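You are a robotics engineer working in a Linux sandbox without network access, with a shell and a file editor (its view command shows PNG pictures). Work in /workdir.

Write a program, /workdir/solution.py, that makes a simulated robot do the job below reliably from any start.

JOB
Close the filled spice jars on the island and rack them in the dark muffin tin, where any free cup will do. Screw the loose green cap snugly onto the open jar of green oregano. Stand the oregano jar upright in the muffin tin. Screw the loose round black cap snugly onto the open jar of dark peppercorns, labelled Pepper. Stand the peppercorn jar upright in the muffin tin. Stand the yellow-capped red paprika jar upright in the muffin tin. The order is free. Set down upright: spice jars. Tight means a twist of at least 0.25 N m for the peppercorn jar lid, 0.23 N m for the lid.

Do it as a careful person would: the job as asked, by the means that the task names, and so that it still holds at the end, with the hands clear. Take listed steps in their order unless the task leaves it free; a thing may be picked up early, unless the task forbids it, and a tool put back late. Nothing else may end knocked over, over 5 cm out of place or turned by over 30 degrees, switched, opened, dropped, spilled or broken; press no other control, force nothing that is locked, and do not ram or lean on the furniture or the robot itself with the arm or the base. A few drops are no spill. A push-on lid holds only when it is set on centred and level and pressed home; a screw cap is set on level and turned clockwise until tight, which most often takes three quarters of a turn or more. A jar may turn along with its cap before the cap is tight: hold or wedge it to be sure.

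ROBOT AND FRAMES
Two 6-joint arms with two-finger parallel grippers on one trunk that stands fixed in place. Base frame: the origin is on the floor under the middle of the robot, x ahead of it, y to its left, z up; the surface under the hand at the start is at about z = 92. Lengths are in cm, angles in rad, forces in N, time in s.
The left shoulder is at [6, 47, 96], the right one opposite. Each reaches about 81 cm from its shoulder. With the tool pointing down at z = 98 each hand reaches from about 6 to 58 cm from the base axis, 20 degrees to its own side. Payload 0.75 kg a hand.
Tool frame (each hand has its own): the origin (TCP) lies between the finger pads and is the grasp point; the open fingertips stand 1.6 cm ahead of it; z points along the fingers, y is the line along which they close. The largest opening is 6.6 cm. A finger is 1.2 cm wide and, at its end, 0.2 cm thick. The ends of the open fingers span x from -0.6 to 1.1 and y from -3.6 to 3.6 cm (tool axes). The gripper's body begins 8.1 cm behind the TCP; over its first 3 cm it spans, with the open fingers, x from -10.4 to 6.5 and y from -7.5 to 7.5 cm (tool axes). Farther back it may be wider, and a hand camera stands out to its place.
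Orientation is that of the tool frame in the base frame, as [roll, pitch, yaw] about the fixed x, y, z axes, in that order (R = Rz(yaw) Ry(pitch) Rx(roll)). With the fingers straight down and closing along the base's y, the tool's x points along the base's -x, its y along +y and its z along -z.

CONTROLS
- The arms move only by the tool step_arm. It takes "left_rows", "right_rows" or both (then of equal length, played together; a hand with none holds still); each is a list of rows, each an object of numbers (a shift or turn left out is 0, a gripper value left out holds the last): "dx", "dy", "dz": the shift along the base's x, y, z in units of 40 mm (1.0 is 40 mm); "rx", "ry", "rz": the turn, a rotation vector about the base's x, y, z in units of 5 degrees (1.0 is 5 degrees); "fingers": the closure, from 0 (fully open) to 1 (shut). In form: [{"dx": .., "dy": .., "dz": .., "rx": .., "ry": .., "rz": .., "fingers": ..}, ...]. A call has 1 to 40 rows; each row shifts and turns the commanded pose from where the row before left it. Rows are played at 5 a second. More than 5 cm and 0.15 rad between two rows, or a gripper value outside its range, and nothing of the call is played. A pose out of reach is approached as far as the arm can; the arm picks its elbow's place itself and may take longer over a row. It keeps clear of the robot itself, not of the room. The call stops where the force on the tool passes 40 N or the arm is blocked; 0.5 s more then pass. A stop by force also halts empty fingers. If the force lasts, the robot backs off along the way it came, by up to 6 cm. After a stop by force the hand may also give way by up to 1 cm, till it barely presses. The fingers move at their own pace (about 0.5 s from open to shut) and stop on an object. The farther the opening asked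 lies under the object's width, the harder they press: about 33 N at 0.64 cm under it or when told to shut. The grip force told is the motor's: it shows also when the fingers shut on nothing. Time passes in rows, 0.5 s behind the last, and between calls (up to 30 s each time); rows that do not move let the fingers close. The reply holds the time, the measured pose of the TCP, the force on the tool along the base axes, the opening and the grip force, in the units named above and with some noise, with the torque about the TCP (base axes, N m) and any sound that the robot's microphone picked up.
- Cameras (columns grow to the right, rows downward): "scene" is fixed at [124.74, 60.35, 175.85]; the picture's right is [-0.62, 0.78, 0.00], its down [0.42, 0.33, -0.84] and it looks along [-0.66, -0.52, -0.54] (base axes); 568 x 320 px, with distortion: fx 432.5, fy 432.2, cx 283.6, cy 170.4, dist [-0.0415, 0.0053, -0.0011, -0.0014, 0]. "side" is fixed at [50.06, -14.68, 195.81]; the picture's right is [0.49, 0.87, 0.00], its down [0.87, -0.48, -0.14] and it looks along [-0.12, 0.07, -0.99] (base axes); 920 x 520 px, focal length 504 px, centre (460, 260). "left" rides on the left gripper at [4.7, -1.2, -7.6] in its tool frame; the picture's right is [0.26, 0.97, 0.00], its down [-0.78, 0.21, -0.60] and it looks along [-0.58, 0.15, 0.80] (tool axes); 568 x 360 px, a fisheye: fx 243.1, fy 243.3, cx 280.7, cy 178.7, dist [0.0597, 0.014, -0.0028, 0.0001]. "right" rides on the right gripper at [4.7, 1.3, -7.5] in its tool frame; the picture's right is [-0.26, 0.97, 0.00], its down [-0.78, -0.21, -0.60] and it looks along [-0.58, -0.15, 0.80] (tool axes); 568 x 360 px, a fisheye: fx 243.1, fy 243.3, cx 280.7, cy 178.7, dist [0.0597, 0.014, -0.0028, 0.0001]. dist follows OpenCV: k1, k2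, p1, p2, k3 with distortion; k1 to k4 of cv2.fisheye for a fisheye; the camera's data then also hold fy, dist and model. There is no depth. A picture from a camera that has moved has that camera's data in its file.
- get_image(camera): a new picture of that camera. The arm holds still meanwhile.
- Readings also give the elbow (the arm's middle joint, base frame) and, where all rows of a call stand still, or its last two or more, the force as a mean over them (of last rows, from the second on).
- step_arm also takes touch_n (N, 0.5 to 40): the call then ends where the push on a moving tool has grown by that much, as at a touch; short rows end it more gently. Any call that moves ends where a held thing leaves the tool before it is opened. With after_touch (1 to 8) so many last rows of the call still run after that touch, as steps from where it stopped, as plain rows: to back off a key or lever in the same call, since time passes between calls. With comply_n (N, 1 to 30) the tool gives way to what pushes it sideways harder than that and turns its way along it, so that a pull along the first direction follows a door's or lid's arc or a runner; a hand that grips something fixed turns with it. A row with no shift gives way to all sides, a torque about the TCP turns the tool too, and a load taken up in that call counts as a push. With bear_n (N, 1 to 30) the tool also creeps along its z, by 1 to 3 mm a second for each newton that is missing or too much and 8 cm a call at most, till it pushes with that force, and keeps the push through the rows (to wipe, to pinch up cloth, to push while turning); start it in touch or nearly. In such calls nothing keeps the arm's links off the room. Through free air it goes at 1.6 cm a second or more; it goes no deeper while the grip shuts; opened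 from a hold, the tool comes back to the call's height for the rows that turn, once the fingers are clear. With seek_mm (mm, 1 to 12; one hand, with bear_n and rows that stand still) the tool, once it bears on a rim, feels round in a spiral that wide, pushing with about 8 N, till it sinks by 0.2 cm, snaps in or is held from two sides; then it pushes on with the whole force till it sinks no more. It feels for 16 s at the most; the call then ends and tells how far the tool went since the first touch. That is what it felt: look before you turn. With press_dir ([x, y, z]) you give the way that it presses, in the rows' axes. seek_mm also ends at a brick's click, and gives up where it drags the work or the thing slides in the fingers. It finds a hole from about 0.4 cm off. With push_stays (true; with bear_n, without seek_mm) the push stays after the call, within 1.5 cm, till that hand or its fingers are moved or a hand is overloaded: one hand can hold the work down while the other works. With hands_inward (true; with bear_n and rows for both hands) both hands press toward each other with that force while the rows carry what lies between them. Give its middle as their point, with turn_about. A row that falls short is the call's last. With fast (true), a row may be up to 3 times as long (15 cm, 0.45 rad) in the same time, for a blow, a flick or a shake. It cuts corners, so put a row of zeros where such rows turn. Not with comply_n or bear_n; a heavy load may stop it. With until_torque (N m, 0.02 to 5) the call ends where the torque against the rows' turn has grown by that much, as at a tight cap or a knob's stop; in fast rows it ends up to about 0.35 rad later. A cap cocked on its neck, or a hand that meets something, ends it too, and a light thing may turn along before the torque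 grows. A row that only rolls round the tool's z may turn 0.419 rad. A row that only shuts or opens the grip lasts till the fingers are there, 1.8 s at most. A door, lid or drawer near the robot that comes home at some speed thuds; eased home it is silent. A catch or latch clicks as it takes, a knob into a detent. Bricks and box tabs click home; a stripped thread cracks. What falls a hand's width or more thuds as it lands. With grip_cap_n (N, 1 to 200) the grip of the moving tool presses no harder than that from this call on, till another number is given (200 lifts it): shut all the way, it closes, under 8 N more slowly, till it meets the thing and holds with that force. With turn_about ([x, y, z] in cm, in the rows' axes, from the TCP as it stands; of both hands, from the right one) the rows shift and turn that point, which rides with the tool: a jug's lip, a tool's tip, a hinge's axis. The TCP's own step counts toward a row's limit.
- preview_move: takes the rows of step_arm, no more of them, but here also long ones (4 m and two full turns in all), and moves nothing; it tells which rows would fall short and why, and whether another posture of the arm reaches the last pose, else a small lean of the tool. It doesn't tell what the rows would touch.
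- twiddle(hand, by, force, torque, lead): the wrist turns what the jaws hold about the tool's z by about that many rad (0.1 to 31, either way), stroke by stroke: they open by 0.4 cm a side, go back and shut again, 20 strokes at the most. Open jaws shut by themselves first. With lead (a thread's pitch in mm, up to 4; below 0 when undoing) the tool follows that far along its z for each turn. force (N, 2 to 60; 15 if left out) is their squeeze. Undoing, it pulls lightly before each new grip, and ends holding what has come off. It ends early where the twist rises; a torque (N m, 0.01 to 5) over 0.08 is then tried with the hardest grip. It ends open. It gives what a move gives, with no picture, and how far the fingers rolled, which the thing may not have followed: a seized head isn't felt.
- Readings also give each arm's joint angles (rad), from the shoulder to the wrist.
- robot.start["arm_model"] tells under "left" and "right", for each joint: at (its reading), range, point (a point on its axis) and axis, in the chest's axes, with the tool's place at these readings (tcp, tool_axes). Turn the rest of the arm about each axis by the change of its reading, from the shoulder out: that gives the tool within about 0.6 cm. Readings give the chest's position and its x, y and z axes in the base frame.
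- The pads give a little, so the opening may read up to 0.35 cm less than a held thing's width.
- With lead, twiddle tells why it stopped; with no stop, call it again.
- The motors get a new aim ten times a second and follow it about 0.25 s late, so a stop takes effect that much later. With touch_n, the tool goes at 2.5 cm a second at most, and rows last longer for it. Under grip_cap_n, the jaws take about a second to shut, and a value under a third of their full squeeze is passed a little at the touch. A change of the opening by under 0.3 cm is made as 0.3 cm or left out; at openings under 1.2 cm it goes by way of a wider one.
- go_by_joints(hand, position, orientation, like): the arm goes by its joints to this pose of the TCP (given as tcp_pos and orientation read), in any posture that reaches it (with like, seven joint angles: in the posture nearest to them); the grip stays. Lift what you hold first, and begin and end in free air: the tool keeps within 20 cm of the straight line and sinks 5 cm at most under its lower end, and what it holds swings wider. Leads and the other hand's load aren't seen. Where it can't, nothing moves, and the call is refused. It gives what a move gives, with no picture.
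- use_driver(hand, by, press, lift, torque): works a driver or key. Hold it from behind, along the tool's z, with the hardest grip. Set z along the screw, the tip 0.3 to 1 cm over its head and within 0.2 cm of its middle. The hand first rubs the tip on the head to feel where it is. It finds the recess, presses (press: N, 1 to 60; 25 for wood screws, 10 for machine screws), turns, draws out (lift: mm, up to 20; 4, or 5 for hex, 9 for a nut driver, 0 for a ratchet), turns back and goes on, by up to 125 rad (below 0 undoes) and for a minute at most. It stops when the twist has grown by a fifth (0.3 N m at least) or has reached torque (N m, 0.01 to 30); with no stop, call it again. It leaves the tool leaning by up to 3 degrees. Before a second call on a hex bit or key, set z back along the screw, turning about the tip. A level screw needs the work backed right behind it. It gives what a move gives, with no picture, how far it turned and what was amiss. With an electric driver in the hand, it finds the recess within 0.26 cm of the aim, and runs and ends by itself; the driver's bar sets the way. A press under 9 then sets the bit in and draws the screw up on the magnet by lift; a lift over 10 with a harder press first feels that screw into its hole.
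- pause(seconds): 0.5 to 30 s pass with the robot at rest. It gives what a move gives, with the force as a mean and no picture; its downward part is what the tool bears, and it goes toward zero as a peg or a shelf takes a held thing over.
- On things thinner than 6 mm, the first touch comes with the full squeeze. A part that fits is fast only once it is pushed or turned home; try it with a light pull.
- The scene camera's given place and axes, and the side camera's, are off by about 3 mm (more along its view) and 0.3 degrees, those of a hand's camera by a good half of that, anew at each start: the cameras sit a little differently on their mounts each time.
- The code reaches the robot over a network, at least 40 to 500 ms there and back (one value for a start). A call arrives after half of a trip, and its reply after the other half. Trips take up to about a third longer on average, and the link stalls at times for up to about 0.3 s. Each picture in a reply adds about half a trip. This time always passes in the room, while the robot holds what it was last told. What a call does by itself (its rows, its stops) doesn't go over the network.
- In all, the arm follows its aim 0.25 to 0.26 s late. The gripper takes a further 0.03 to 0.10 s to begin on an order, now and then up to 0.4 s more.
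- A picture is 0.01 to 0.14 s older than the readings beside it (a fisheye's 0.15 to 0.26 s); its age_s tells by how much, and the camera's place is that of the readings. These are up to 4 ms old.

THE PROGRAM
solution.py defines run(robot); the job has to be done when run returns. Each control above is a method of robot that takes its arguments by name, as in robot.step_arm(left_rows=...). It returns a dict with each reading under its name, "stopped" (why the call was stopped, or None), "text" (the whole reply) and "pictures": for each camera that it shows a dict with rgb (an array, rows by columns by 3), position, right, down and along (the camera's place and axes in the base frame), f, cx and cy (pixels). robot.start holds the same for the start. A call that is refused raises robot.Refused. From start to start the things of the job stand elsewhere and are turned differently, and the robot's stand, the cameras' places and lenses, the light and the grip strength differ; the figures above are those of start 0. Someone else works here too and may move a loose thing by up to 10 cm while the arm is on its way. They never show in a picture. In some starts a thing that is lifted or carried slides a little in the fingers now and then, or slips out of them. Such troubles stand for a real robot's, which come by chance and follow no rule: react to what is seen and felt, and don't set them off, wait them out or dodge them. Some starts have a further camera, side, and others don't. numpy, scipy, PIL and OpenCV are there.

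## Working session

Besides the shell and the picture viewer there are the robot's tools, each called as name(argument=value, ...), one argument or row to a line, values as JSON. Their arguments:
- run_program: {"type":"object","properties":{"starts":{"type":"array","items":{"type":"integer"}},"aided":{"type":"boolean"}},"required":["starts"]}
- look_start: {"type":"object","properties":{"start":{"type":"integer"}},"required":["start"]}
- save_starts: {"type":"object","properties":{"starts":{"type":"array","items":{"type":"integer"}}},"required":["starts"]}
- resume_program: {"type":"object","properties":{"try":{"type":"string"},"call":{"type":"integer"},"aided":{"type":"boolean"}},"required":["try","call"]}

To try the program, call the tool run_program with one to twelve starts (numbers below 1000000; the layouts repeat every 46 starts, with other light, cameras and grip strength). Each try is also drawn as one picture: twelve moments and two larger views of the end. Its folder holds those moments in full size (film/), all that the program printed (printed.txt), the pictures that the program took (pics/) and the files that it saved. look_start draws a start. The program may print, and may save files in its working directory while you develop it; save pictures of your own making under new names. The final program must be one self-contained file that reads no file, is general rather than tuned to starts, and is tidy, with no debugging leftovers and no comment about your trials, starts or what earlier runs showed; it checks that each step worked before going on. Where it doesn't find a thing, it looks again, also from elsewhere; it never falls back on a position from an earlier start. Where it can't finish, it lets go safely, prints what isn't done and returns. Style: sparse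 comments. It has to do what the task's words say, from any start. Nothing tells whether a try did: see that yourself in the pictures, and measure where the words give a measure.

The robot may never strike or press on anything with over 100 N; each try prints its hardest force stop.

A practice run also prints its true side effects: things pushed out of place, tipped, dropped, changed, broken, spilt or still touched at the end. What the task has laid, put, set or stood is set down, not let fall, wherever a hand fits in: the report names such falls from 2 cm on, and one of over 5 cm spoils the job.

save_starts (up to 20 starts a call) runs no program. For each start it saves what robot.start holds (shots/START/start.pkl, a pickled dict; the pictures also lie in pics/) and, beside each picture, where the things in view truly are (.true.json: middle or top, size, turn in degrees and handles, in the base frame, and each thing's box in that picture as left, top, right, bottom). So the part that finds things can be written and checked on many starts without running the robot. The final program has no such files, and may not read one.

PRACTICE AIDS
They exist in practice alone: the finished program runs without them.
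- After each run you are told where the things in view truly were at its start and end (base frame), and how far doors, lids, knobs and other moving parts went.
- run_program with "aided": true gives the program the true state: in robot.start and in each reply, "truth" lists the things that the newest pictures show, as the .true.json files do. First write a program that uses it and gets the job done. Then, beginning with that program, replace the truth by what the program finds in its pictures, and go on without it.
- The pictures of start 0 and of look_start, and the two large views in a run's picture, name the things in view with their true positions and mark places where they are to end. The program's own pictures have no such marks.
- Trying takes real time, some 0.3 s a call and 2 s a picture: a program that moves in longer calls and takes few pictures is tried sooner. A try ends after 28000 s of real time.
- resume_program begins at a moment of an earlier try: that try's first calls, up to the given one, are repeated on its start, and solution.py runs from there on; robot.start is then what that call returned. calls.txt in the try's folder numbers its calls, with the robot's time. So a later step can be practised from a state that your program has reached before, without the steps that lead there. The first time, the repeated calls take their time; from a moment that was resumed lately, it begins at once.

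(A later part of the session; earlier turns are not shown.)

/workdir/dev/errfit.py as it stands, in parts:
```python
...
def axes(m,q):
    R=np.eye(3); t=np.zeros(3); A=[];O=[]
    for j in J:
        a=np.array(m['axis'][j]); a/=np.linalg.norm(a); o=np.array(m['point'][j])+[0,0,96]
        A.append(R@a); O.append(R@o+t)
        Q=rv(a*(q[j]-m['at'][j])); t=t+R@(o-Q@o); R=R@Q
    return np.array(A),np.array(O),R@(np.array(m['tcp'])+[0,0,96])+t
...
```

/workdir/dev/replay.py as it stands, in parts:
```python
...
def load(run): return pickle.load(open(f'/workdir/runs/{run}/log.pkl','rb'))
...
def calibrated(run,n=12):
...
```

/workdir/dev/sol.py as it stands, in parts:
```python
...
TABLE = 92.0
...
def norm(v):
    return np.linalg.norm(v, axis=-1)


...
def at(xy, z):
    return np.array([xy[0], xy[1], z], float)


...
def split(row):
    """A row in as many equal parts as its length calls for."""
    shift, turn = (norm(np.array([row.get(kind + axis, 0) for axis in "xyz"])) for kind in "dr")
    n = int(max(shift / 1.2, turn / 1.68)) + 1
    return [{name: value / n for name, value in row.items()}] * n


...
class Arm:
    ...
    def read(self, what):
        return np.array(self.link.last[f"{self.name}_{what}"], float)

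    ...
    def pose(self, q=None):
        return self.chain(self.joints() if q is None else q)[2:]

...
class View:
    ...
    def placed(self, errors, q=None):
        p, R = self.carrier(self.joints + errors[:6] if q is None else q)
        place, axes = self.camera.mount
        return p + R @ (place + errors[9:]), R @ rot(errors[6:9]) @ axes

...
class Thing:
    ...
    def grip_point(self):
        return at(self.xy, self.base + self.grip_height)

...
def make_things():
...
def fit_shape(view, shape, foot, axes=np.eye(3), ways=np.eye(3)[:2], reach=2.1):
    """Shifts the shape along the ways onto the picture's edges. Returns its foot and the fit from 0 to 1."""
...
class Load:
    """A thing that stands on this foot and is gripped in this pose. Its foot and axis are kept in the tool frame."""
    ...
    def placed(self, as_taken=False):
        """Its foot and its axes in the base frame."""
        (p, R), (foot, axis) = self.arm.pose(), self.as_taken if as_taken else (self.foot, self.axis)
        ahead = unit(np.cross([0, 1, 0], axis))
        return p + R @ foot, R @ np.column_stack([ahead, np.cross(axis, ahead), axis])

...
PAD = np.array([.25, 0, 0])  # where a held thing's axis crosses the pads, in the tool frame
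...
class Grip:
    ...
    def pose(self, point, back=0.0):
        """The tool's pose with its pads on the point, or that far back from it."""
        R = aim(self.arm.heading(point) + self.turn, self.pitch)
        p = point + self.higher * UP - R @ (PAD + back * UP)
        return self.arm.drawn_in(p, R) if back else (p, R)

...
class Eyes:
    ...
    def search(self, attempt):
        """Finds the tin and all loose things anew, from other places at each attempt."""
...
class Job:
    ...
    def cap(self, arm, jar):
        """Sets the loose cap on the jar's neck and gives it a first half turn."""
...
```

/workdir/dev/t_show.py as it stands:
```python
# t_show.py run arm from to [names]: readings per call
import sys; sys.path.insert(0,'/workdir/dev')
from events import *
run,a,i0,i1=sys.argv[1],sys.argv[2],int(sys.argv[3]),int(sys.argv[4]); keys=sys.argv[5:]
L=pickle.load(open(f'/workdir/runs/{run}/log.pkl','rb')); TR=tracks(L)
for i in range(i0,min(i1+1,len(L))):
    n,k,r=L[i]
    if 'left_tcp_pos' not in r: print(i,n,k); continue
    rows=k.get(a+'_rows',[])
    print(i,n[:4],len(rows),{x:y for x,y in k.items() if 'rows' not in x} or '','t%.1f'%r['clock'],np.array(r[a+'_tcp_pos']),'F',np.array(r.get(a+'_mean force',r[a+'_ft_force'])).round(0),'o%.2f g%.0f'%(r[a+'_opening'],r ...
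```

```bash
cd /workdir/dev && nproc && time python t_cap.py $(ls ../runs | grep -E '^02[56]') 2>&1 | cut -c1-330 | tail -70
```

```text
2
10 139 bla | 141 T 0.00,0.00 t0 F -0.10,0.09(0.60) N -0.10(0.51) | 145 T 0.07,-0.04 t3 F -0.10,-0.00(0.43) N -0.13(0.51)
10 377 gre | 379 T 0.00,0.00 t0 F -0.17,0.20(0.57) N -0.08(0.55)
10 399 gre | 401 T 0.00,0.00 t1 F -0.02,0.08(0.49) N -0.01(0.55) | 404 T -0.09,0.04 t3 F -0.07,0.15(0.61) N -0.03(0.61) | 414 T -0.11,0.01 t0 F -0.07,0.15(0.61) N -0.03(0.62)
11 118 gre | 120 T 0.00,0.00 t0 F -0.11,0.18(0.60) N -0.06(0.54) | 123 T 0.67,0.10 t3 F -0.13,0.26(0.62) N -0.06(0.59)
11 310 bla | 312 T 0.00,0.00 t0 F -0.03,0.03(0.59) N -0.03(0.58) | 315 T -0.19,0.06 t4 F -0.02,0.00(0.59) N -0.03(0.67)
13 162 bla | 164 T 0.00,0.00 t0 F -0.09,0.26(0.60) N -0.76(0.45) | 167 T -0.39,0.11 t4 F 0.07,-0.12(0.27) N -0.05(0.53)
13 237 gre | 239 T 0.00,0.00 t0 F -0.03,0.14(0.53) N -0.00(0.56) | 242 T -0.38,-0.03 t0 F -0.07,0.16(0.60) N -0.01(0.64)
14 161 gre | 163 T 0.00,0.00 t0 F -0.15,-0.08(0.59) N -0.16(0.55) | 166 T -0.22,0.08 t3 F -0.18,-0.05(0.61) N -0.18(0.53)
14 368 bla | 370 T 0.00,0.00 t0 F 0.01,0.12(0.50) N -0.73(0.36) | 373 T -0.26,-0.03 t1 F -0.00,0.18(0.63) N 0.03(0.67)
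15 154 gre | 156 T 0.00,0.00 t1 F 0.07,-0.08(0.55) N 0.06(0.59) | 159 T 0.63,0.05 t3 F 0.05,0.00(0.56) N 0.05(0.58)
15 364 bla | 366 T 0.00,0.00 t1 F 0.07,-0.06(0.62) N 0.05(0.63) | 369 T 0.49,0.14 t1 F 0.08,-0.05(0.67) N 0.05(0.72)
16 122 gre | 124 T 0.00,0.00 t0 F -0.04,-0.24(0.54) N -0.08(0.54) | 127 T -0.79,-0.13 t2 F -0.04,-0.21(0.63) N -0.08(0.58)
16 223 bla | 225 T 0.00,0.00 t1 F -0.12,0.08(0.60) N -0.08(0.59) | 228 T 0.43,0.02 t3 F -0.30,0.93(0.51) N -0.10(0.70)
17 128 bla | 130 T 0.00,0.00 t0 F -0.08,0.13(0.60) N -0.78(0.33) | 133 T -0.08,0.07 t1 F -0.08,0.15(0.66) N -0.05(0.51) | 136 T -0.24,0.04 t0 F -0.08,0.15(0.70) N -0.06(0.57) | 138 T -0.33,0.10 t0 F -0.08,0.13(0.69) N -0.06(0.58) | 140 T -0.46,0.08 t1 F -0.08,0.15(0.70) N -0.06(0.58) | 142 T -0.62,0.12 t1 F -0.09,0.15(0.67) N -0
17 188 bla | 190 T 0.00,0.00 t0 F -0.16,0.07(0.59) N -0.16(0.49) | 193 T 0.56,-0.02 t3 F -0.17,0.06(0.65) N -0.16(0.49) | 204 T 0.58,-0.08 t1 F -0.18,0.05(0.63) N -0.16(0.47) | 215 T 0.60,-0.08 t1 F -0.16,0.05(0.62) N -0.16(0.50)
17 330 gre | 332 T 0.00,0.00 t1 F -0.07,0.15(0.54) N -0.00(0.54) | 335 T 0.97,0.06 t3 F -0.05,0.15(0.61) N -0.01(0.51)
18 114 gre | 116 T 0.00,0.00 t0 F -0.10,0.15(0.58) N -0.57(0.42) | 120 T 1.47,-0.07 t3 F -0.06,0.00(0.56) N -0.06(0.53)
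18 313 bla | 315 T 0.00,0.00 t0 F -0.05,0.15(0.59) N -0.01(0.56) | 318 T 1.42,-0.02 t2 F -0.06,0.17(0.53) N -0.03(0.66)
19 115 gre | 117 T 0.00,0.00 t1 F -0.12,0.20(0.61) N -0.03(0.60) | 120 T 0.24,-0.04 t3 F -0.12,0.19(0.60) N -0.05(0.57)
19 296 bla | 298 T 0.00,0.00 t1 F -0.03,0.20(0.59) N 0.01(0.55) | 301 T -0.25,0.30 t2 F -0.01,0.18(0.38) N 0.01(0.59)
2 137 gre | 139 T 0.00,0.00 t0 F -0.00,0.12(0.57) N 0.03(0.52)
2 160 gre | 162 T 0.00,0.00 t0 F 0.02,-0.04(0.53) N 0.00(0.54) | 165 T 0.47,0.20 t2 F -0.01,-0.00(0.59) N -0.01(0.54)
7 199 gre | 201 T 0.00,0.00 t0 F 0.08,-0.14(0.57) N 0.05(0.56) | 204 T -0.13,0.04 t3 F 0.05,-0.10(0.59) N 0.02(0.57) | 207 T -0.01,0.01 t3 F 0.05,-0.08(0.55) N 0.02(0.56) | 209 T 0.26,-0.02 t2 F 0.07,-0.15(0.55) N 0.01(0.58) | 211 T 0.32,0.06 t1 F 0.07,-0.13(0.62) N 0.01(0.61) | 213 T 0.31,0.00 t1 F 0.07,-0.13(0.63) N 0.01(0.61)
7 287 gre | 289 T 0.00,0.00 t0 F 0.07,-0.14(0.55) N 0.03(0.59) | 292 T -0.32,0.10 t3 F 0.04,-0.10(0.58) N 0.01(0.55) | 295 T -0.09,0.07 t3 F 0.04,-0.05(0.55) N 0.01(0.57) | 297 T -0.02,0.10 t2 F 0.05,-0.13(0.56) N 0.01(0.58) | 299 T 0.07,0.13 t2 F 0.05,-0.11(0.62) N 0.01(0.60) | 301 T 0.15,0.11 t1 F 0.05,-0.13(0.62) N 0.01(0.60)
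7 370 gre | 372 T 0.00,0.00 t0 F 0.05,-0.07(0.55) N 0.01(0.60) | 375 T -0.28,0.01 t3 F -0.03,0.03(0.59) N 0.00(0.57)
7 631 bla | 633 T 0.00,0.00 t1 F 0.04,-0.27(0.57) N -0.05(0.45) | 636 T -0.13,0.01 t1 F 0.03,-0.23(0.65) N -0.05(0.58)
9 144 gre | 146 T 0.00,0.00 t0 F -0.00,-0.05(0.57) N -0.01(0.54) | 149 T -0.73,0.02 t4 F -0.02,-0.05(0.58) N -0.02(0.57) | 159 T -0.80,0.09 t4 F -0.02,-0.05(0.61) N -0.03(0.60) | 162 T -0.75,0.09 t4 F -0.02,-0.03(0.57) N -0.03(0.63) | 164 T -0.52,-0.06 t4 F 0.00,-0.13(0.59) N -0.03(0.64) | 166 T -0.34,-0.06 t5 F -0.02,-0.05(0.65
9 216 gre | 218 T 0.00,0.00 t0 F 0.00,-0.01(0.52) N 0.00(0.57) | 221 T -0.81,0.08 t4 F -0.04,0.03(0.58) N -0.03(0.55)
9 395 bla | 397 T 0.00,0.00 t1 F -0.05,0.15(0.57) N -0.03(0.57) | 400 T 0.64,0.38 t3 F -0.29,1.24(0.41) N -0.01(0.69)
2 141 gre | 143 T 0.00,0.00 t0 F -0.09,0.20(0.53) N -0.03(0.54) | 146 T 0.54,0.05 t1 F -0.10,0.19(0.61) N -0.06(0.55)
2 335 bla | 337 T 0.00,0.00 t0 F -0.10,0.30(0.59) N -0.03(0.60)
2 356 bla | 358 T 0.00,0.00 t0 F -0.05,0.25(0.61) N -0.03(0.60)
2 377 bla | 379 T 0.00,0.00 t0 F -0.13,0.34(0.62) N -0.05(0.62)
2 397 bla | 399 T 0.00,0.00 t0 F -0.18,0.34(0.60) N -0.10(0.57)
2 418 bla | 420 T 0.00,0.00 t0 F -0.16,0.40(0.61) N -0.06(0.59)
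2 438 bla | 440 T 0.00,0.00 t0 F -0.11,0.33(0.60) N -0.05(0.60)
2 460 bla | 462 T 0.00,0.00 t1 F -0.06,0.35(0.60) N 0.01(0.61)
2 482 bla | 484 T 0.00,0.00 t0 F -0.18,0.37(0.61) N -0.11(0.58)
2 505 bla | 507 T 0.00,0.00 t1 F -0.15,0.28(0.62) N -0.08(0.63)
2 528 bla | 530 T 0.00,0.00 t1 F -0.14,0.20(0.61) N -0.10(0.61) | 533 T 0.30,0.22 t4 F -0.17,0.26(0.65) N -0.11(0.68)
20 174 gre | 176 T 0.00,0.00 t0 F -0.03,0.07(0.56) N -0.05(0.51) | 179 T -0.36,0.08 t4 F -0.06,0.03(0.63) N -0.05(0.59)
20 348 bla | 350 T 0.00,0.00 t0 F -0.05,0.08(0.63) N -0.03(0.62) | 353 T 0.63,0.00 t3 F 0.18,-0.20(0.42) N -0.83(0.34)
23 125 gre | 127 T 0.00,0.00 t0 F -0.23,0.12(0.61) N -0.18(0.56) | 130 T -0.21,0.09 t3 F -0.28,0.22(0.61) N -0.20(0.55)
23 327 bla | 329 T 0.00,0.00 t0 F -0.10,0.19(0.62) N -0.02(0.64) | 332 T -0.37,0.06 t4 F -0.10,0.19(0.65) N -0.03(0.71)
24 161 bla | 163 T 0.00,0.00 t1 F -0.03,-0.02(0.59) N -0.76(0.47) | 167 T 0.59,0.07 t2 F -0.07,0.05(0.53) N -0.05(0.71)
24 322 gre | 324 T 0.00,0.00 t0 F -0.10,0.25(0.58) N 0.01(0.55) | 327 T 1.10,-0.07 t3 F -0.07,0.28(0.52) N 0.00(0.54)
25 153 bla | 155 T 0.00,0.00 t1 F -0.01,-0.01(0.62) N -0.01(0.66) | 158 T -0.53,0.17 t4 F 0.00,-0.10(0.13) N -0.52(0.06) | 161 T -0.42,0.12 t3 F -0.72,0.94(0.38) N -0.81(0.36) | 163 T -0.37,0.14 t3 F -0.02,0.36(0.29) N 0.06(0.43) | 165 T -0.35,0.15 t2 F 0.08,0.05(0.51) N 0.06(0.62) | 167 T -0.14,0.25 t2 F 0.02,0.10(0.59) N 0.06(
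25 214 bla | 216 T 0.00,0.00 t0 F -0.08,-0.03(0.59) N -0.08(0.54) | 219 T -0.72,0.05 t2 F -0.45,0.15(0.12) N -0.56(0.04) | 222 T -0.68,0.02 t2 F -0.45,0.40(0.35) N -0.88(0.35) | 224 T -0.75,-0.02 t2 F -0.01,-0.22(0.33) N -0.08(0.45) | 226 T -0.51,0.01 t1 F 0.00,-0.25(0.40) N -0.10(0.63) | 228 T -0.40,0.04 t1 F -0.10,-0.03(0.59) 
25 271 bla | 273 T 0.00,0.00 t0 F 0.02,-0.05(0.58) N 0.01(0.54) | 276 T -0.66,0.12 t2 F -0.10,-0.12(0.13) N -0.31(0.11) | 279 T -0.78,0.09 t2 F -0.75,0.78(0.37) N -0.80(0.35) | 281 T -0.64,0.05 t1 F 0.12,-0.30(0.25) N -0.76(0.31) | 283 T -0.52,0.08 t1 F -0.02,0.03(0.40) N -0.81(0.45) | 285 T -0.35,0.07 t0 F 0.05,-0.14(0.51) N -0
25 332 bla | 334 T 0.00,0.00 t0 F -0.01,-0.04(0.57) N 0.00(0.53) | 337 T -0.68,-0.02 t2 F -0.15,-0.19(0.14) N -0.30(0.14) | 340 T -0.66,0.06 t2 F -0.41,0.40(0.37) N -0.86(0.35) | 342 T -0.65,-0.01 t2 F -0.04,0.10(0.32) N -0.01(0.49) | 344 T -0.40,-0.02 t2 F -0.02,0.00(0.47) N -0.01(0.64) | 346 T -0.34,-0.10 t1 F 0.00,-0.10(0.58)
25 387 bla | 389 T 0.00,0.00 t1 F 0.03,-0.14(0.58) N -0.00(0.58) | 392 T -0.78,0.04 t3 F -0.19,-0.55(0.10) N -0.10(0.13) | 395 T -0.83,0.07 t3 F -0.43,0.42(0.37) N -0.91(0.39) | 397 T -0.73,0.09 t3 F 0.07,-0.27(0.33) N 0.00(0.44) | 399 T -0.67,0.11 t2 F 0.07,-0.26(0.42) N -0.01(0.63) | 401 T -0.43,0.28 t3 F 0.05,0.07(0.60) N 0.0
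25 451 bla | 453 T 0.00,0.00 t0 F -0.07,0.01(0.56) N -0.05(0.53) | 456 T -0.55,0.10 t2 F 0.01,-0.32(0.20) N -0.08(0.26)
25 644 gre | 646 T 0.00,0.00 t1 F 0.03,0.07(0.56) N 0.03(0.64) | 649 T 0.08,0.21 t3 F -0.10,0.40(0.60) N 0.01(0.59)
26 147 gre | 149 T 0.00,0.00 t0 F -0.02,0.14(0.56) N 0.03(0.54) | 152 T -2.39,0.21 t3 F -0.05,0.22(0.59) N 0.03(0.55)
26 328 bla | 330 T 0.00,0.00 t0 F -0.18,0.11(0.64) N -0.16(0.62) | 333 T -2.05,0.11 t2 F -0.16,0.15(0.66) N -0.15(0.69)
27 119 gre | 121 T 0.00,0.00 t0 F -0.09,0.02(0.53) N -0.08(0.55) | 124 T 1.06,0.15 t3 F -0.15,0.34(0.59) N -0.06(0.53)
27 320 bla | 322 T 0.00,0.00 t1 F -0.02,-0.11(0.59) N -0.05(0.52) | 325 T -0.06,-0.18 t1 F -0.02,-0.09(0.60) N -0.06(0.53)
28 121 gre | 123 T 0.00,0.00 t0 F -0.02,-0.05(0.58) N -0.01(0.55) | 126 T 1.28,-0.04 t1 F -0.03,0.02(0.59) N -0.03(0.56)
28 282 bla | 284 T 0.00,0.00 t0 F -0.10,0.06(0.64) N -0.10(0.53) | 288 T 0.66,-0.13 t3 F -0.14,0.15(0.69) N -0.11(0.64)
29 129 bla | 131 T 0.00,0.00 t0 F 0.00,-0.00(0.52) N -0.01(0.47) | 134 T -0.21,0.03 t1 F -0.02,0.01(0.58) N -0.01(0.51)
29 263 gre | 265 T 0.00,0.00 t1 F -0.06,0.05(0.52) N -0.05(0.55) | 268 T -0.33,0.03 t3 F -0.10,0.13(0.60) N -0.06(0.54)
30 115 gre | 117 T 0.00,0.00 t0 F -0.14,-0.01(0.60) N -0.13(0.52) | 120 T -0.73,0.12 t3 F -0.16,0.03(0.59) N -0.13(0.56)
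30 287 bla | 289 T 0.00,0.00 t0 F -0.12,0.34(0.60) N -0.03(0.54)
30 310 bla | 312 T 0.00,0.00 t1 F -0.18,0.42(0.62) N -0.08(0.55)
30 334 bla | 336 T 0.00,0.00 t0 F -0.22,0.13(0.59) N -0.20(0.56) | 340 T 0.54,0.07 t3 F -0.39,0.95(0.40) N -0.18(0.64)
32 266 bla | 268 T 0.00,0.00 t0 F -0.07,-0.35(0.59) N -0.16(0.38) | 271 T -0.08,-0.17 t1 F -0.10,-0.32(0.58) N -0.17(0.53) | 281 T -0.01,-0.06 t1 F -0.08,-0.33(0.58) N -0.20(0.50) | 291 T -0.06,-0.03 t0 F -0.08,-0.32(0.58) N -0.18(0.51) | 301 T -0.06,-0.15 t1 F -0.08,-0.32(0.58) N -0.17(0.50) | 311 T -0.04,-0.06 t1 F -0.10,-0.29
32 379 bla | 381 T 0.00,0.00 t1 F -0.09,-0.04(0.55) N -0.10(0.48) | 384 T 0.36,0.53 t4 F -0.10,0.62(0.59) N 0.03(0.49)
32 529 gre | 531 T 0.00,0.00 t0 F -0.06,0.08(0.55) N -0.05(0.48) | 534 T 0.49,0.07 t2 F -0.10,0.15(0.62) N -0.06(0.51) | 537 T 0.42,-0.02 t1 F -0.08,0.12(0.62) N -0.06(0.52)
33 124 gre | 126 T 0.00,0.00 t0 F -0.18,0.10(0.53) N -0.13(0.54) | 129 T 0.35,-0.05 t3 F -0.21,0.17(0.59) N -0.16(0.50)
33 351 bla | 353 T 0.00,0.00 t1 F -0.02,0.14(0.52) N 0.01(0.54) | 356 T 0.02,0.28 t0 F -0.00,0.50(0.65) N 0.10(0.67)
real	0m38.810s
user	0m35.497s
sys	0m3.021s
```

```bash
cd /workdir/dev && grep -h ' seat ' ../runs/02[56]*/details.txt | sed 's/array//' | awk '{$1="";print}' | sort | cut -c1-90 | tr '\n' ';'; echo; python t_show.py 026_start32 left 260 292 'peppercorn' | cut -c1-220; grep -n -E 'loc bla|load bla|seat' ../runs/026_start32/details.txt
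```

```text
 seat ore False 0 (([0.1, 0.2, 7.8]), 0, 0); seat ore False 0 (([0.1, 0.5, 7.8]), 4, 0); seat ore True 0 (([ 0.1, -0.1, 4.8]), 1, 1); seat ore True 0 (([-0.1, 0. , 4.8]), 1, 1); seat ore True 0 (([-0.1, 0. , 4.8]), 1, 1); seat ore True 0 (([-0.1, 0. , 4.8]), 1, 1); seat ore True 0 (([-0.1, 0. , 4.8]), 1, 1); seat ore True 0 (([-0.1, 0. , 4.8]), 1, 1); seat ore True 0 (([-0.1, 0.1, 4.8]), 1, 1); seat ore True 0 (([-0.1, 0.1, 4.8]), 1, 1); seat ore True 0 (([-0.1, 0.1, 4.8]), 1, 1); seat ore True 0 (([-0.1, 0.4, 4.7]), 4, 4); seat ore True 0 (([0. , 0. , 4.7]), 1, 1); seat ore True 0 (([0. , 0. , 4.8]), 0, 0); seat ore True 0 (([0. , 0. , 4.8]), 0, 0); seat ore True 0 (([0. , 0. , 4.8]), 1, 1); seat ore True 0 (([0. , 0. , 4.8]), 1, 1); seat ore True 0 (([0. , 0.1, 4.7]), 1, 1); seat ore True 0 (([0. , 0.1, 4.8]), 1, 1); seat ore True 0 (([0. , 0.1, 4.8]), 1, 1); seat ore True 0 (([0. , 0.1, 4.8]), 1, 1); seat ore True 0 (([0. , 0.1, 4.8]), 1, 1); seat ore True 0 (([0. , 0.1, 4.8]), 1, 1); seat ore True 0 (([0. , 0.1, 4.8]), 1, 1); seat ore True 0 (([0. , 0.1, 4.8]), 1, 1); seat ore True 0 (([0. , 0.1, 4.8]), 1, 1); seat pep False -0.2 (([-0.2, -0.5, 9.8]), 1, 0); seat pep False 0 (([ 0. , -0.1, 9.8]), 1, 0); seat pep False 0 (([ 0.2, -0.2, 9.9]), 1, 0); seat pep False 0 (([ 0.2, -0.3, 9.7]), 8, 0); seat pep False 0 (([ 0.3, -0.1, 9.1]), 2, 0); seat pep False 0 (([0.3, 0.1, 9.3]), 1, 0); seat pep False 0.2 (([ 0.3, -0.1, 9.3]), 1, 0); seat pep True 0 (([ 0. , -0.1, 5.7]), 0, 0); seat pep True 0 (([ 0. , -0.1, 5.7]), 1, 1); seat pep True 0 (([ 0. , -0.1, 5.7]), 1, 1); seat pep True 0 (([ 0. , -0.1, 5.7]), 1, 1); seat pep True 0 (([ 0. , -0.1, 5.7]), 1, 1); seat pep True 0 (([ 0. , -0.1, 5.7]), 1, 1); seat pep True 0 (([ 0. , -0.1, 5.8]), 7, 0); seat pep True 0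 (([-0.1, -0.1, 5.7]), 2, 2); seat pep True 0 (([-0.1, 0. , 5.7]), 0, 0); seat pep True 0 (([-0.1, 0. , 5.7]), 1, 1); seat pep True 0 (([-0.1, 0. , 5.7]), 1, 1); seat pep True 0 (([-0.1, 0. , 5.7]), 1, 1); seat pep True 0 (([-0.1, 0.1, 5.7]), 1, 1); seat pep True 0 (([-0.1, 0.1, 5.7]), 1, 2); seat pep True 0 (([-0.1, 0.2, 5.7]), 2, 2); seat pep True 0 (([0. , 0. , 5.7]), 0, 0); seat pep True 0 (([0. , 0. , 5.7]), 0, 0); seat pep True 0 (([0. , 0. , 5.7]), 1, 1); seat pep True 0 (([0. , 0. , 5.7]), 1, 1); seat pep True 0 (([0. , 0. , 5.7]), 1, 1); seat pep True 0 (([0. , 0.1, 5.7]), 1, 1); seat pep True 0 (([0. , 0.1, 5.7]), 1, 1); seat pep True 0.2 (([0.1, 0. , 5.7]), 1, 1);
260 paus 0 {'seconds': 0.5} t416.1 [45.1 13.5 97. ] F [ 7. -5.  6.] o6.54 g0
261 get_image {'camera': 'left'}
262 step 4  t418.1 [45.1 13.4 94.2] F [ 5. -3.  7.] o6.54 g0
263 step 1  t419.1 [45.  13.3 93.8] F [-13.  12.  -3.] o6.54 g0
264 step 1  t420.1 [45.  13.3 93.8] F [-16.  13.  -3.] o6.54 g0
265 step 1  t421.1 [45.2 13.3 93.8] F [ 2. -3. -5.] o6.54 g0
266 step 2  t423.2 [45.3 13.3 94.2] F [-2.  1. -5.] o3.74 g33
267 step 4  t424.8 [45.3 13.2 95.8] F [-0. -0. -8.] o3.74 g32
268 get_image {'camera': 'left'}
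269 step 18  t430.1 [ 40.6  21.8 111.4] F [ -2.   0. -11.] o3.74 g33
270 paus 0 {'seconds': 0.5} t431.4 [ 40.5  21.9 111.4] F [ -2.   1. -10.] o3.74 g33
271 get_image {'camera': 'left'}
272 step 4  t433.4 [ 39.2  22.3 109.4] F [13. -9.  9.] o3.74 g33
273 step 6  t435.4 [ 39.8  21.5 107.9] F [-1.  0.  5.] o3.74 g33
274 step 3  t436.8 [ 40.4  21.1 107.5] F [-12.  10.  -8.] o3.74 g33
275 step 13  t440.2 [ 41.9  20.1 106.1] F [-15.  12.  -4.] o3.74 g33
276 step 3  t441.6 [ 41.9  20.  106.1] F [ 5. -4. 21.] o3.74 g33
277 step 2  t442.8 [ 41.9  20.  106.4] F [ -2.   2. -10.] o3.74 g33
278 step 4  t444.4 [ 41.9  20.  108.6] F [-17.  14. -12.] o3.74 g33
279 step 3  t446.2 [ 39.8  22.6 110.9] F [ 7. -5. -1.] o3.74 g33
280 paus 0 {'seconds': 0.5} t447.5 [ 39.8  22.6 111.1] F [ 9. -7.  3.] o3.74 g33
281 get_image {'camera': 'left'}
282 step 4  t449.5 [ 39.2  22.1 109.2] F [13. -8.  7.] o3.74 g32
283 step 5  t451.3 [ 39.9  21.5 108.1] F [ 2. -1.  7.] o3.74 g33
284 step 3  t452.7 [ 40.4  21.1 107.3] F [-12.  10.  -8.] o3.74 g33
285 step 12  t455.9 [ 41.8  20.1 106.1] F [-17.  12.  -6.] o3.74 g33
286 step 3  t457.3 [ 41.9  20.  106.1] F [-2.  1. 14.] o3.74 g32
287 step 2  t458.5 [ 42.   19.9 106.1] F [11. -8.  3.] o3.74 g32
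288 step 4  t460.1 [ 41.8  20.1 108.6] F [-18.  13. -13.] o3.74 g33
289 step 3  t461.8 [ 40.   22.4 111.1] F [ 14. -11.   7.] o3.74 g33
290 paus 0 {'seconds': 0.5} t463.1 [ 39.9  22.4 111.1] F [11. -9.  4.] o3.74 g33
291 get_image {'camera': 'left'}
292 step 4  t465.1 [ 39.4  22.3 109.1] F [13. -9.  7.] o3.74 g33
80:#255 loc bla d23 shift 0.23 err [0.07 0.22]
81:#258 loc bla d14 shift 0.04 err [0.07 0.18]
82:#261 loc bla d12 shift 0.07 err [0.   0.22]
84:#268 load bla moved 0.00 fit 0.00 foot [45.2 13.4 93.6] t0 err [ 0.1  0.4 -0.4] t0 o3.74
85:#278 seat pep False 0 (array([ 0.2, -0.2,  9.9]), 1, 0)
86:#288 seat pep False 0 (array([ 0. , -0.1,  9.8]), 1, 0)
87:#298 seat pep False 0.2 (array([ 0.3, -0.1,  9.3]), 1, 0)
88:#308 seat pep False -0.2 (array([-0.2, -0.5,  9.8]), 1, 0)
89:#319 seat pep False 0 (array([ 0.2, -0.3,  9.7]), 8, 0)
90:#322 load bla moved 0.45 fit 0.00 foot [ 41.6  17.4 106.3] t0 err [-0.1  0.9 -0.8] t8 o3.71
91:#324 load bla moved -0.00 fit 0.00 foot [ 41.9  16.2 106.7] t1 err [ 0.3  1.  -0.8] t7 o3.71
92:#326 load bla moved 0.00 fit 0.00 foot [ 41.7  15.  106.8] t1 err [ 0.6  0.9 -0.8] t7 o3.71
93:#328 load bla moved -0.00 fit 0.00 foot [ 41.7  13.8 105.1] t1 err [ 0.7  0.5 -0.8] t7 o3.71
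94:#330 load bla moved 0.00 fit 0.00 foot [ 41.9  12.  103.9] t0 err [ 0.8  0.3 -0.7] t7 o3.71
95:#332 load bla moved 0.00 fit 0.00 foot [ 42.1  10.3 102.3] t0 err [ 0.8 -0.1 -0.8] t8 o3.71
96:#334 load bla moved 0.00 fit 0.00 foot [42.   9.9 97. ] t0 err [ 0.9 -0.2 -0.7] t8 o3.71
97:#336 load bla moved -0.00 fit 0.00 foot [41.8 10.1 94. ] t0 err [ 0.7 -0.1 -0.8] t8 o3.71
104:#370 loc bla d22 shift 0.48 err [-0.03  0.38]
105:#373 loc bla d14 shift 0.22 err [0.17 0.3 ]
106:#376 loc bla d12 shift 0.05 err [0.12 0.28]
108:#381 load bla moved -0.00 fit 0.00 foot [41.6  9.9 93.8] t0 err [ 0.2  0.3 -0.1] t1 o3.67
109:#390 seat pep True 0 (array([ 0. , -0.1,  5.7]), 0, 0)
150:#544 seat ore True 0 (array([0. , 0.1, 4.8]), 1, 1)
```

```bash
cd /workdir/dev && cat > t_cap2.py <<'EOF'
from t_fit import *
import re,types
rows=[]
for run in sys.argv[1:]:
    L,tin,arms,cams,V=calibrated(run); lines=open(f'/workdir/runs/{run}/details.txt').read().split('\n')
    for a,b in zip(lines,lines[1:]):
        if ' grasp ' in a and re.search(' load (gre|bla)',b):
            i=int(a.split()[0][1:]); cap=make_things()[1][a.split()[2]=='bla']
            v0=V[max(k for k in V if k<i)]; arm=v0.camera.arm
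            arm.link.last=L[i-1][2]; pb,Rb=arm.pose()
            arm.link.last=L[i][2]; p,R=arm.pose()
            if R[2,2]>-.99: continue
            cap.xy=fit_shape(v0,cap.shape,at((p+R@PAD)[:2],TABLE),reach=1)[0][:2]
            foot=cap.foot()-R[:,1]*((cap.grip_point()-p)@R[:,1]); load=Load(cap,types.SimpleNamespace(arm=arm,pitch=0),foot,(p,R)); f0=load.foot
            rec=[]
            for j in range(i+1,len(L)):
                if any('fingers' in row for row in L[j][1].get(arm.name+'_rows',[])) or 'bear_n' in L[j][1] or len(rec)==2: break
                if j not in V or V[j].camera.arm is not arm: continue
                v=V[j]; arm.link.last=v.state; p2,R=arm.pose(); foot,axes=load.placed(); ways=np.array([np.cross(R[:,1],axes[:,2]),R[:,1],axes[:,2]])
                t=min([t for t in v.truth if 'lid' in t['name']],key=lambda t:norm(t['centre']-p2))
                f3,s3=fit_shape(v,cap.shape,foot-.15*axes[:,2],axes,ways,(.45,.3,.6))
                d=(f3-p2)@R-f0
                rec.append((d[0],d[2],s3,foot[2]+cap.height/2-t['centre'][2],t['tilt']))
            rows.append((run[9:],i,cap.name[:3],p[2]-pb[2],rec))
pickle.dump(rows,open('/tmp/cap2.pkl','wb'))
for r in rows: print('%3s %d %s dz %5.2f'%r[:4],*['| Fx %5.2f Fz %5.2f (%.2f) true %5.2f t%d'%x for x in r[4]])
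EOF
python t_cap2.py $(ls ../runs | grep -E '^02[56]') | sort -k3,3 -k5,5n
```

```text
  2 377 bla dz -0.26 | Fx -0.13 Fz  0.34 (0.62) true  0.03 t0
 23 327 bla dz -0.21 | Fx -0.10 Fz  0.19 (0.62) true -0.01 t0 | Fx -0.10 Fz  0.19 (0.65) true  0.04 t4
  2 438 bla dz -0.19 | Fx -0.11 Fz  0.33 (0.60) true  0.05 t0
 18 313 bla dz -0.18 | Fx -0.05 Fz  0.15 (0.59) true -0.00 t0 | Fx -0.06 Fz  0.17 (0.53) true -0.00 t2
 19 296 bla dz -0.16 | Fx -0.03 Fz  0.20 (0.59) true -0.04 t1 | Fx -0.01 Fz  0.18 (0.38) true  0.24 t2
 28 282 bla dz -0.16 | Fx -0.10 Fz  0.06 (0.64) true  0.05 t0 | Fx -0.14 Fz  0.15 (0.69) true -0.05 t3
 25 387 bla dz -0.14 | Fx  0.03 Fz -0.14 (0.58) true -0.13 t1 | Fx -0.19 Fz -0.55 (0.10) true -0.10 t3
  2 418 bla dz -0.11 | Fx -0.16 Fz  0.40 (0.61) true -0.15 t0
 25 271 bla dz -0.11 | Fx  0.02 Fz -0.05 (0.58) true -0.08 t0 | Fx -0.10 Fz -0.12 (0.13) true  0.03 t2
 32 379 bla dz -0.10 | Fx -0.09 Fz -0.04 (0.55) true -0.07 t1 | Fx -0.10 Fz  0.62 (0.59) true  0.47 t4
  9 395 bla dz -0.09 | Fx -0.05 Fz  0.15 (0.57) true  0.04 t1 | Fx  0.00 Fz -0.08 (0.35) true  0.44 t3
 20 348 bla dz -0.09 | Fx -0.05 Fz  0.08 (0.63) true -0.01 t0 | Fx  0.18 Fz -0.20 (0.42) true  0.02 t3
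 25 332 bla dz -0.09 | Fx -0.01 Fz -0.04 (0.57) true  0.01 t0 | Fx -0.15 Fz -0.19 (0.14) true -0.03 t2
 30 310 bla dz -0.09 | Fx -0.18 Fz  0.42 (0.62) true  0.03 t1
  2 335 bla dz -0.08 | Fx -0.10 Fz  0.30 (0.59) true  0.06 t0
 25 214 bla dz -0.06 | Fx -0.08 Fz -0.03 (0.59) true -0.01 t0 | Fx -0.19 Fz -0.14 (0.12) true  0.02 t2
  2 528 bla dz -0.04 | Fx -0.14 Fz  0.20 (0.61) true -0.18 t1 | Fx -0.17 Fz  0.26 (0.65) true  0.04 t4
  2 397 bla dz -0.03 | Fx -0.18 Fz  0.34 (0.60) true -0.01 t0
 16 223 bla dz -0.03 | Fx -0.12 Fz  0.08 (0.60) true -0.11 t1 | Fx -0.12 Fz  0.04 (0.57) true -0.07 t3
  2 460 bla dz -0.02 | Fx -0.06 Fz  0.35 (0.60) true  0.04 t1
 25 451 bla dz -0.02 | Fx -0.07 Fz  0.01 (0.56) true -0.10 t0 | Fx  0.01 Fz -0.32 (0.20) true -0.01 t2
 13 162 bla dz -0.01 | Fx -0.09 Fz  0.26 (0.60) true -0.06 t0 | Fx  0.07 Fz -0.12 (0.27) true  0.02 t4
  2 356 bla dz  0.00 | Fx -0.05 Fz  0.25 (0.61) true -0.03 t0
 15 364 bla dz -0.00 | Fx  0.07 Fz -0.06 (0.62) true -0.11 t1 | Fx  0.08 Fz -0.05 (0.67) true  0.03 t1
 27 320 bla dz  0.00 | Fx -0.02 Fz -0.11 (0.59) true -0.10 t1 | Fx -0.02 Fz -0.09 (0.60) true -0.28 t1
 30 287 bla dz -0.00 | Fx -0.12 Fz  0.34 (0.60) true -0.04 t0
 33 351 bla dz  0.00 | Fx -0.02 Fz  0.14 (0.52) true  0.03 t1 | Fx -0.00 Fz  0.50 (0.65) true  0.31 t0
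  2 482 bla dz  0.01 | Fx -0.18 Fz  0.37 (0.61) true -0.07 t0
 24 161 bla dz  0.03 | Fx -0.03 Fz -0.02 (0.59) true -0.19 t1 | Fx -0.07 Fz  0.05 (0.53) true -0.12 t2
 25 153 bla dz  0.03 | Fx -0.01 Fz -0.01 (0.62) true -0.03 t1 | Fx  0.00 Fz -0.10 (0.13) true  0.11 t4
 14 368 bla dz  0.04 | Fx  0.01 Fz  0.12 (0.50) true  0.01 t0 | Fx -0.00 Fz  0.18 (0.63) true -0.01 t1
 26 328 bla dz  0.04 | Fx -0.18 Fz  0.11 (0.64) true -0.10 t0 | Fx -0.16 Fz  0.15 (0.66) true -0.08 t2
 11 310 bla dz  0.05 | Fx -0.03 Fz  0.03 (0.59) true -0.10 t0 | Fx -0.02 Fz  0.00 (0.59) true -0.07 t4
  2 505 bla dz  0.06 | Fx -0.15 Fz  0.28 (0.62) true -0.09 t1
 10 139 bla dz  0.06 | Fx -0.10 Fz  0.09 (0.60) true -0.07 t0 | Fx -0.10 Fz -0.00 (0.43) true -0.10 t3
 17 188 bla dz  0.06 | Fx -0.16 Fz  0.07 (0.59) true -0.10 t0 | Fx -0.17 Fz  0.06 (0.65) true -0.11 t3
 17 128 bla dz  0.07 | Fx -0.08 Fz  0.13 (0.60) true -0.05 t0 | Fx -0.08 Fz  0.15 (0.66) true  0.01 t1
  7 631 bla dz  0.09 | Fx  0.04 Fz -0.27 (0.57) true -0.08 t1 | Fx  0.03 Fz -0.23 (0.65) true -0.07 t1
 30 334 bla dz  0.15 | Fx -0.22 Fz  0.13 (0.59) true -0.20 t0 | Fx -0.37 Fz  0.88 (0.40) true -0.12 t3
 29 129 bla dz  0.19 | Fx -0.00 Fz -0.00 (0.52) true -0.16 t0 | Fx -0.02 Fz  0.01 (0.58) true -0.12 t1
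 32 266 bla dz  0.33 | Fx -0.07 Fz -0.35 (0.59) true -0.36 t0 | Fx -0.10 Fz -0.32 (0.58) true -0.52 t1
 10 399 gre dz -0.26 | Fx -0.02 Fz  0.08 (0.49) true -0.05 t1 | Fx -0.07 Fz  0.15 (0.61) true -0.02 t3
 25 644 gre dz -0.22 | Fx  0.03 Fz  0.07 (0.56) true  0.07 t1 | Fx -0.10 Fz  0.40 (0.60) true  0.28 t3
  7 370 gre dz -0.20 | Fx  0.05 Fz -0.07 (0.55) true -0.02 t0 | Fx -0.03 Fz  0.03 (0.59) true -0.02 t3
  2 137 gre dz -0.17 | Fx -0.00 Fz  0.12 (0.57) true -0.03 t0
 13 237 gre dz -0.13 | Fx -0.03 Fz  0.14 (0.53) true -0.01 t0 | Fx -0.07 Fz  0.16 (0.60) true -0.03 t0
 17 330 gre dz -0.13 | Fx -0.07 Fz  0.15 (0.54) true  0.08 t1 | Fx -0.05 Fz  0.15 (0.61) true  0.17 t3
 24 322 gre dz -0.12 | Fx -0.10 Fz  0.25 (0.58) true  0.05 t0 | Fx -0.07 Fz  0.28 (0.52) true  0.01 t3
 32 529 gre dz -0.12 | Fx -0.06 Fz  0.08 (0.55) true -0.02 t0 | Fx -0.10 Fz  0.15 (0.62) true  0.05 t2
 18 114 gre dz -0.11 | Fx -0.10 Fz  0.15 (0.58) true -0.02 t0 | Fx -0.06 Fz  0.00 (0.56) true -0.08 t3
 19 115 gre dz -0.11 | Fx -0.12 Fz  0.20 (0.61) true -0.03 t1 | Fx -0.12 Fz  0.19 (0.60) true -0.06 t3
 10 377 gre dz -0.10 | Fx -0.17 Fz  0.20 (0.57) true  0.11 t0
 11 118 gre dz -0.10 | Fx -0.11 Fz  0.18 (0.60) true  0.02 t0 | Fx -0.13 Fz  0.26 (0.62) true  0.13 t3
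  2 141 gre dz -0.09 | Fx -0.09 Fz  0.20 (0.53) true -0.04 t0 | Fx -0.10 Fz  0.19 (0.61) true -0.01 t1
 29 263 gre dz -0.09 | Fx -0.06 Fz  0.05 (0.52) true -0.08 t1 | Fx -0.10 Fz  0.13 (0.60) true -0.07 t3
  7 199 gre dz -0.04 | Fx  0.08 Fz -0.14 (0.57) true -0.06 t0 | Fx  0.05 Fz -0.10 (0.59) true -0.03 t3
  7 287 gre dz -0.03 | Fx  0.07 Fz -0.14 (0.55) true -0.16 t0 | Fx  0.04 Fz -0.10 (0.58) true -0.05 t3
  9 216 gre dz  0.00 | Fx  0.00 Fz -0.01 (0.52) true -0.04 t0 | Fx -0.04 Fz  0.03 (0.58) true  0.01 t4
 20 174 gre dz -0.00 | Fx -0.03 Fz  0.07 (0.56) true -0.10 t0 | Fx -0.08 Fz  0.07 (0.63) true -0.04 t4
 15 154 gre dz  0.01 | Fx  0.07 Fz -0.08 (0.55) true  0.02 t1 | Fx  0.05 Fz  0.00 (0.56) true  0.08 t3
 26 147 gre dz  0.01 | Fx -0.02 Fz  0.14 (0.56) true -0.07 t0 | Fx -0.05 Fz  0.22 (0.59) true  0.06 t3
 28 121 gre dz  0.01 | Fx -0.02 Fz -0.05 (0.58) true  0.02 t0 | Fx -0.03 Fz  0.02 (0.59) true -0.00 t1
 27 119 gre dz  0.03 | Fx -0.09 Fz  0.02 (0.53) true -0.04 t0 | Fx -0.15 Fz  0.34 (0.59) true  0.13 t3
  9 144 gre dz  0.06 | Fx -0.00 Fz -0.05 (0.57) true -0.15 t0 | Fx -0.02 Fz -0.05 (0.58) true -0.16 t4
 16 122 gre dz  0.06 | Fx -0.04 Fz -0.24 (0.54) true -0.01 t0 | Fx -0.04 Fz -0.21 (0.63) true -0.18 t2
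 23 125 gre dz  0.06 | Fx -0.23 Fz  0.12 (0.61) true -0.09 t0 | Fx -0.28 Fz  0.22 (0.61) true -0.03 t3
 33 124 gre dz  0.09 | Fx -0.18 Fz  0.10 (0.53) true  0.03 t0 | Fx -0.21 Fz  0.17 (0.59) true -0.01 t3
 30 115 gre dz  0.15 | Fx -0.14 Fz -0.01 (0.60) true -0.13 t0 | Fx -0.16 Fz  0.03 (0.59) true -0.04 t3
  2 160 gre dz  0.17 | Fx  0.02 Fz -0.04 (0.53) true -0.15 t0 | Fx -0.01 Fz -0.00 (0.59) true  0.04 t2
 14 161 gre dz  0.25 | Fx -0.15 Fz -0.08 (0.59) true -0.29 t0 | Fx -0.18 Fz -0.05 (0.61) true -0.22 t3
```

```bash
cd /workdir/dev && grep -B3 -A1 'seat ... False' ../runs/02[56]*/details.txt | grep -v start32 | sed 's/array//;s#../runs/##;s#/details.txt##' | cut -c1-150; grep -h stands ../runs/02[56]*/details.txt | awk '{print $3,$4,$5}' | sort | tr '\n' ';'
```

```text
025_start10-#396 loc gre d12 shift 0.04 err [-0.2   0.02]
025_start10-#399 grasp gre 3.8
025_start10-#401 load gre moved -0.00 fit 0.00 foot [45.4 18.2 93.8] t0 err [-0.2  0.  -0. ] t1 o3.80
025_start10:#411 seat ore False 0 (([0.1, 0.2, 7.8]), 0, 0)
025_start10-#421 seat ore True 0 (([0. , 0.1, 4.8]), 1, 1)
--
025_start17-#185 loc bla d11 shift 0.04 err [-0.17  0.43]
025_start17-#188 grasp bla 3.71
025_start17-#190 load bla moved -0.00 fit 0.00 foot [32.3 23.6 94.2] t0 err [-0.1  0.4 -0.1] t0 o3.71
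025_start17:#201 seat pep False 0 (([0.3, 0.1, 9.3]), 1, 0)
025_start17:#212 seat pep False 0 (([ 0.3, -0.1,  9.1]), 2, 0)
025_start17-#222 seat pep True 0.2 (([0.1, 0. , 5.7]), 1, 1)
--
025_start9-#137 loc gre d12 shift 0.04 err [ 0.05 -0.12]
025_start9-#144 grasp gre 3.8
025_start9-#146 load gre moved 0.00 fit 0.00 foot [35.2  0.7 94.1] t0 err [ 0.1 -0.1 -0.2] t0 o3.80
025_start9:#156 seat ore False 0 (([0.1, 0.5, 7.8]), 4, 0)
025_start9-#162 load gre moved -0.00 fit 0.00 foot [ 38.6  17.4 104.7] t1 err [ 0.2 -0.4 -0.1] t4 o3.80
--
ore True 0.45;ore True 0.58;ore True 0.62;ore True 0.63;ore True 0.63;ore True 0.64;ore True 0.65;ore True 0.65;ore True 0.65;ore True 0.66;ore True 0.66;ore True 0.66;ore True 0.66;ore True 0.66;ore True 0.66;ore True 0.66;ore True 0.67;ore True 0.67;ore True 0.67;ore True 0.67;ore True 0.68;ore True 0.68;ore True 0.70;ore True 0.72;pap True 0.35;pap True 0.50;pap True 0.53;pap True 0.54;pap True 0.63;pap True 0.64;pap True 0.74;pap True 0.74;pap True 0.74;pap True 0.74;pap True 0.75;pap True 0.75;pap True 0.75;pap True 0.75;pap True 0.76;pap True 0.77;pap True 0.77;pap True 0.78;pap True 0.78;pap True 0.79;pap True 0.80;pap True 0.80;pap True 0.80;pap True 0.81;pep False 0.21;pep False 0.24;pep False 0.28;pep False 0.28;pep False 0.46;pep True 0.36;pep True 0.38;pep True 0.40;pep True 0.43;pep True 0.45;pep True 0.45;pep True 0.46;pep True 0.46;pep True 0.46;pep True 0.50;pep True 0.53;pep True 0.53;pep True 0.53;pep True 0.53;pep True 0.55;pep True 0.55;pep True 0.58;pep True 0.58;pep True 0.60;pep True 0.64;pep True 0.64;pep True 0.68;pep True 0.69;
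```

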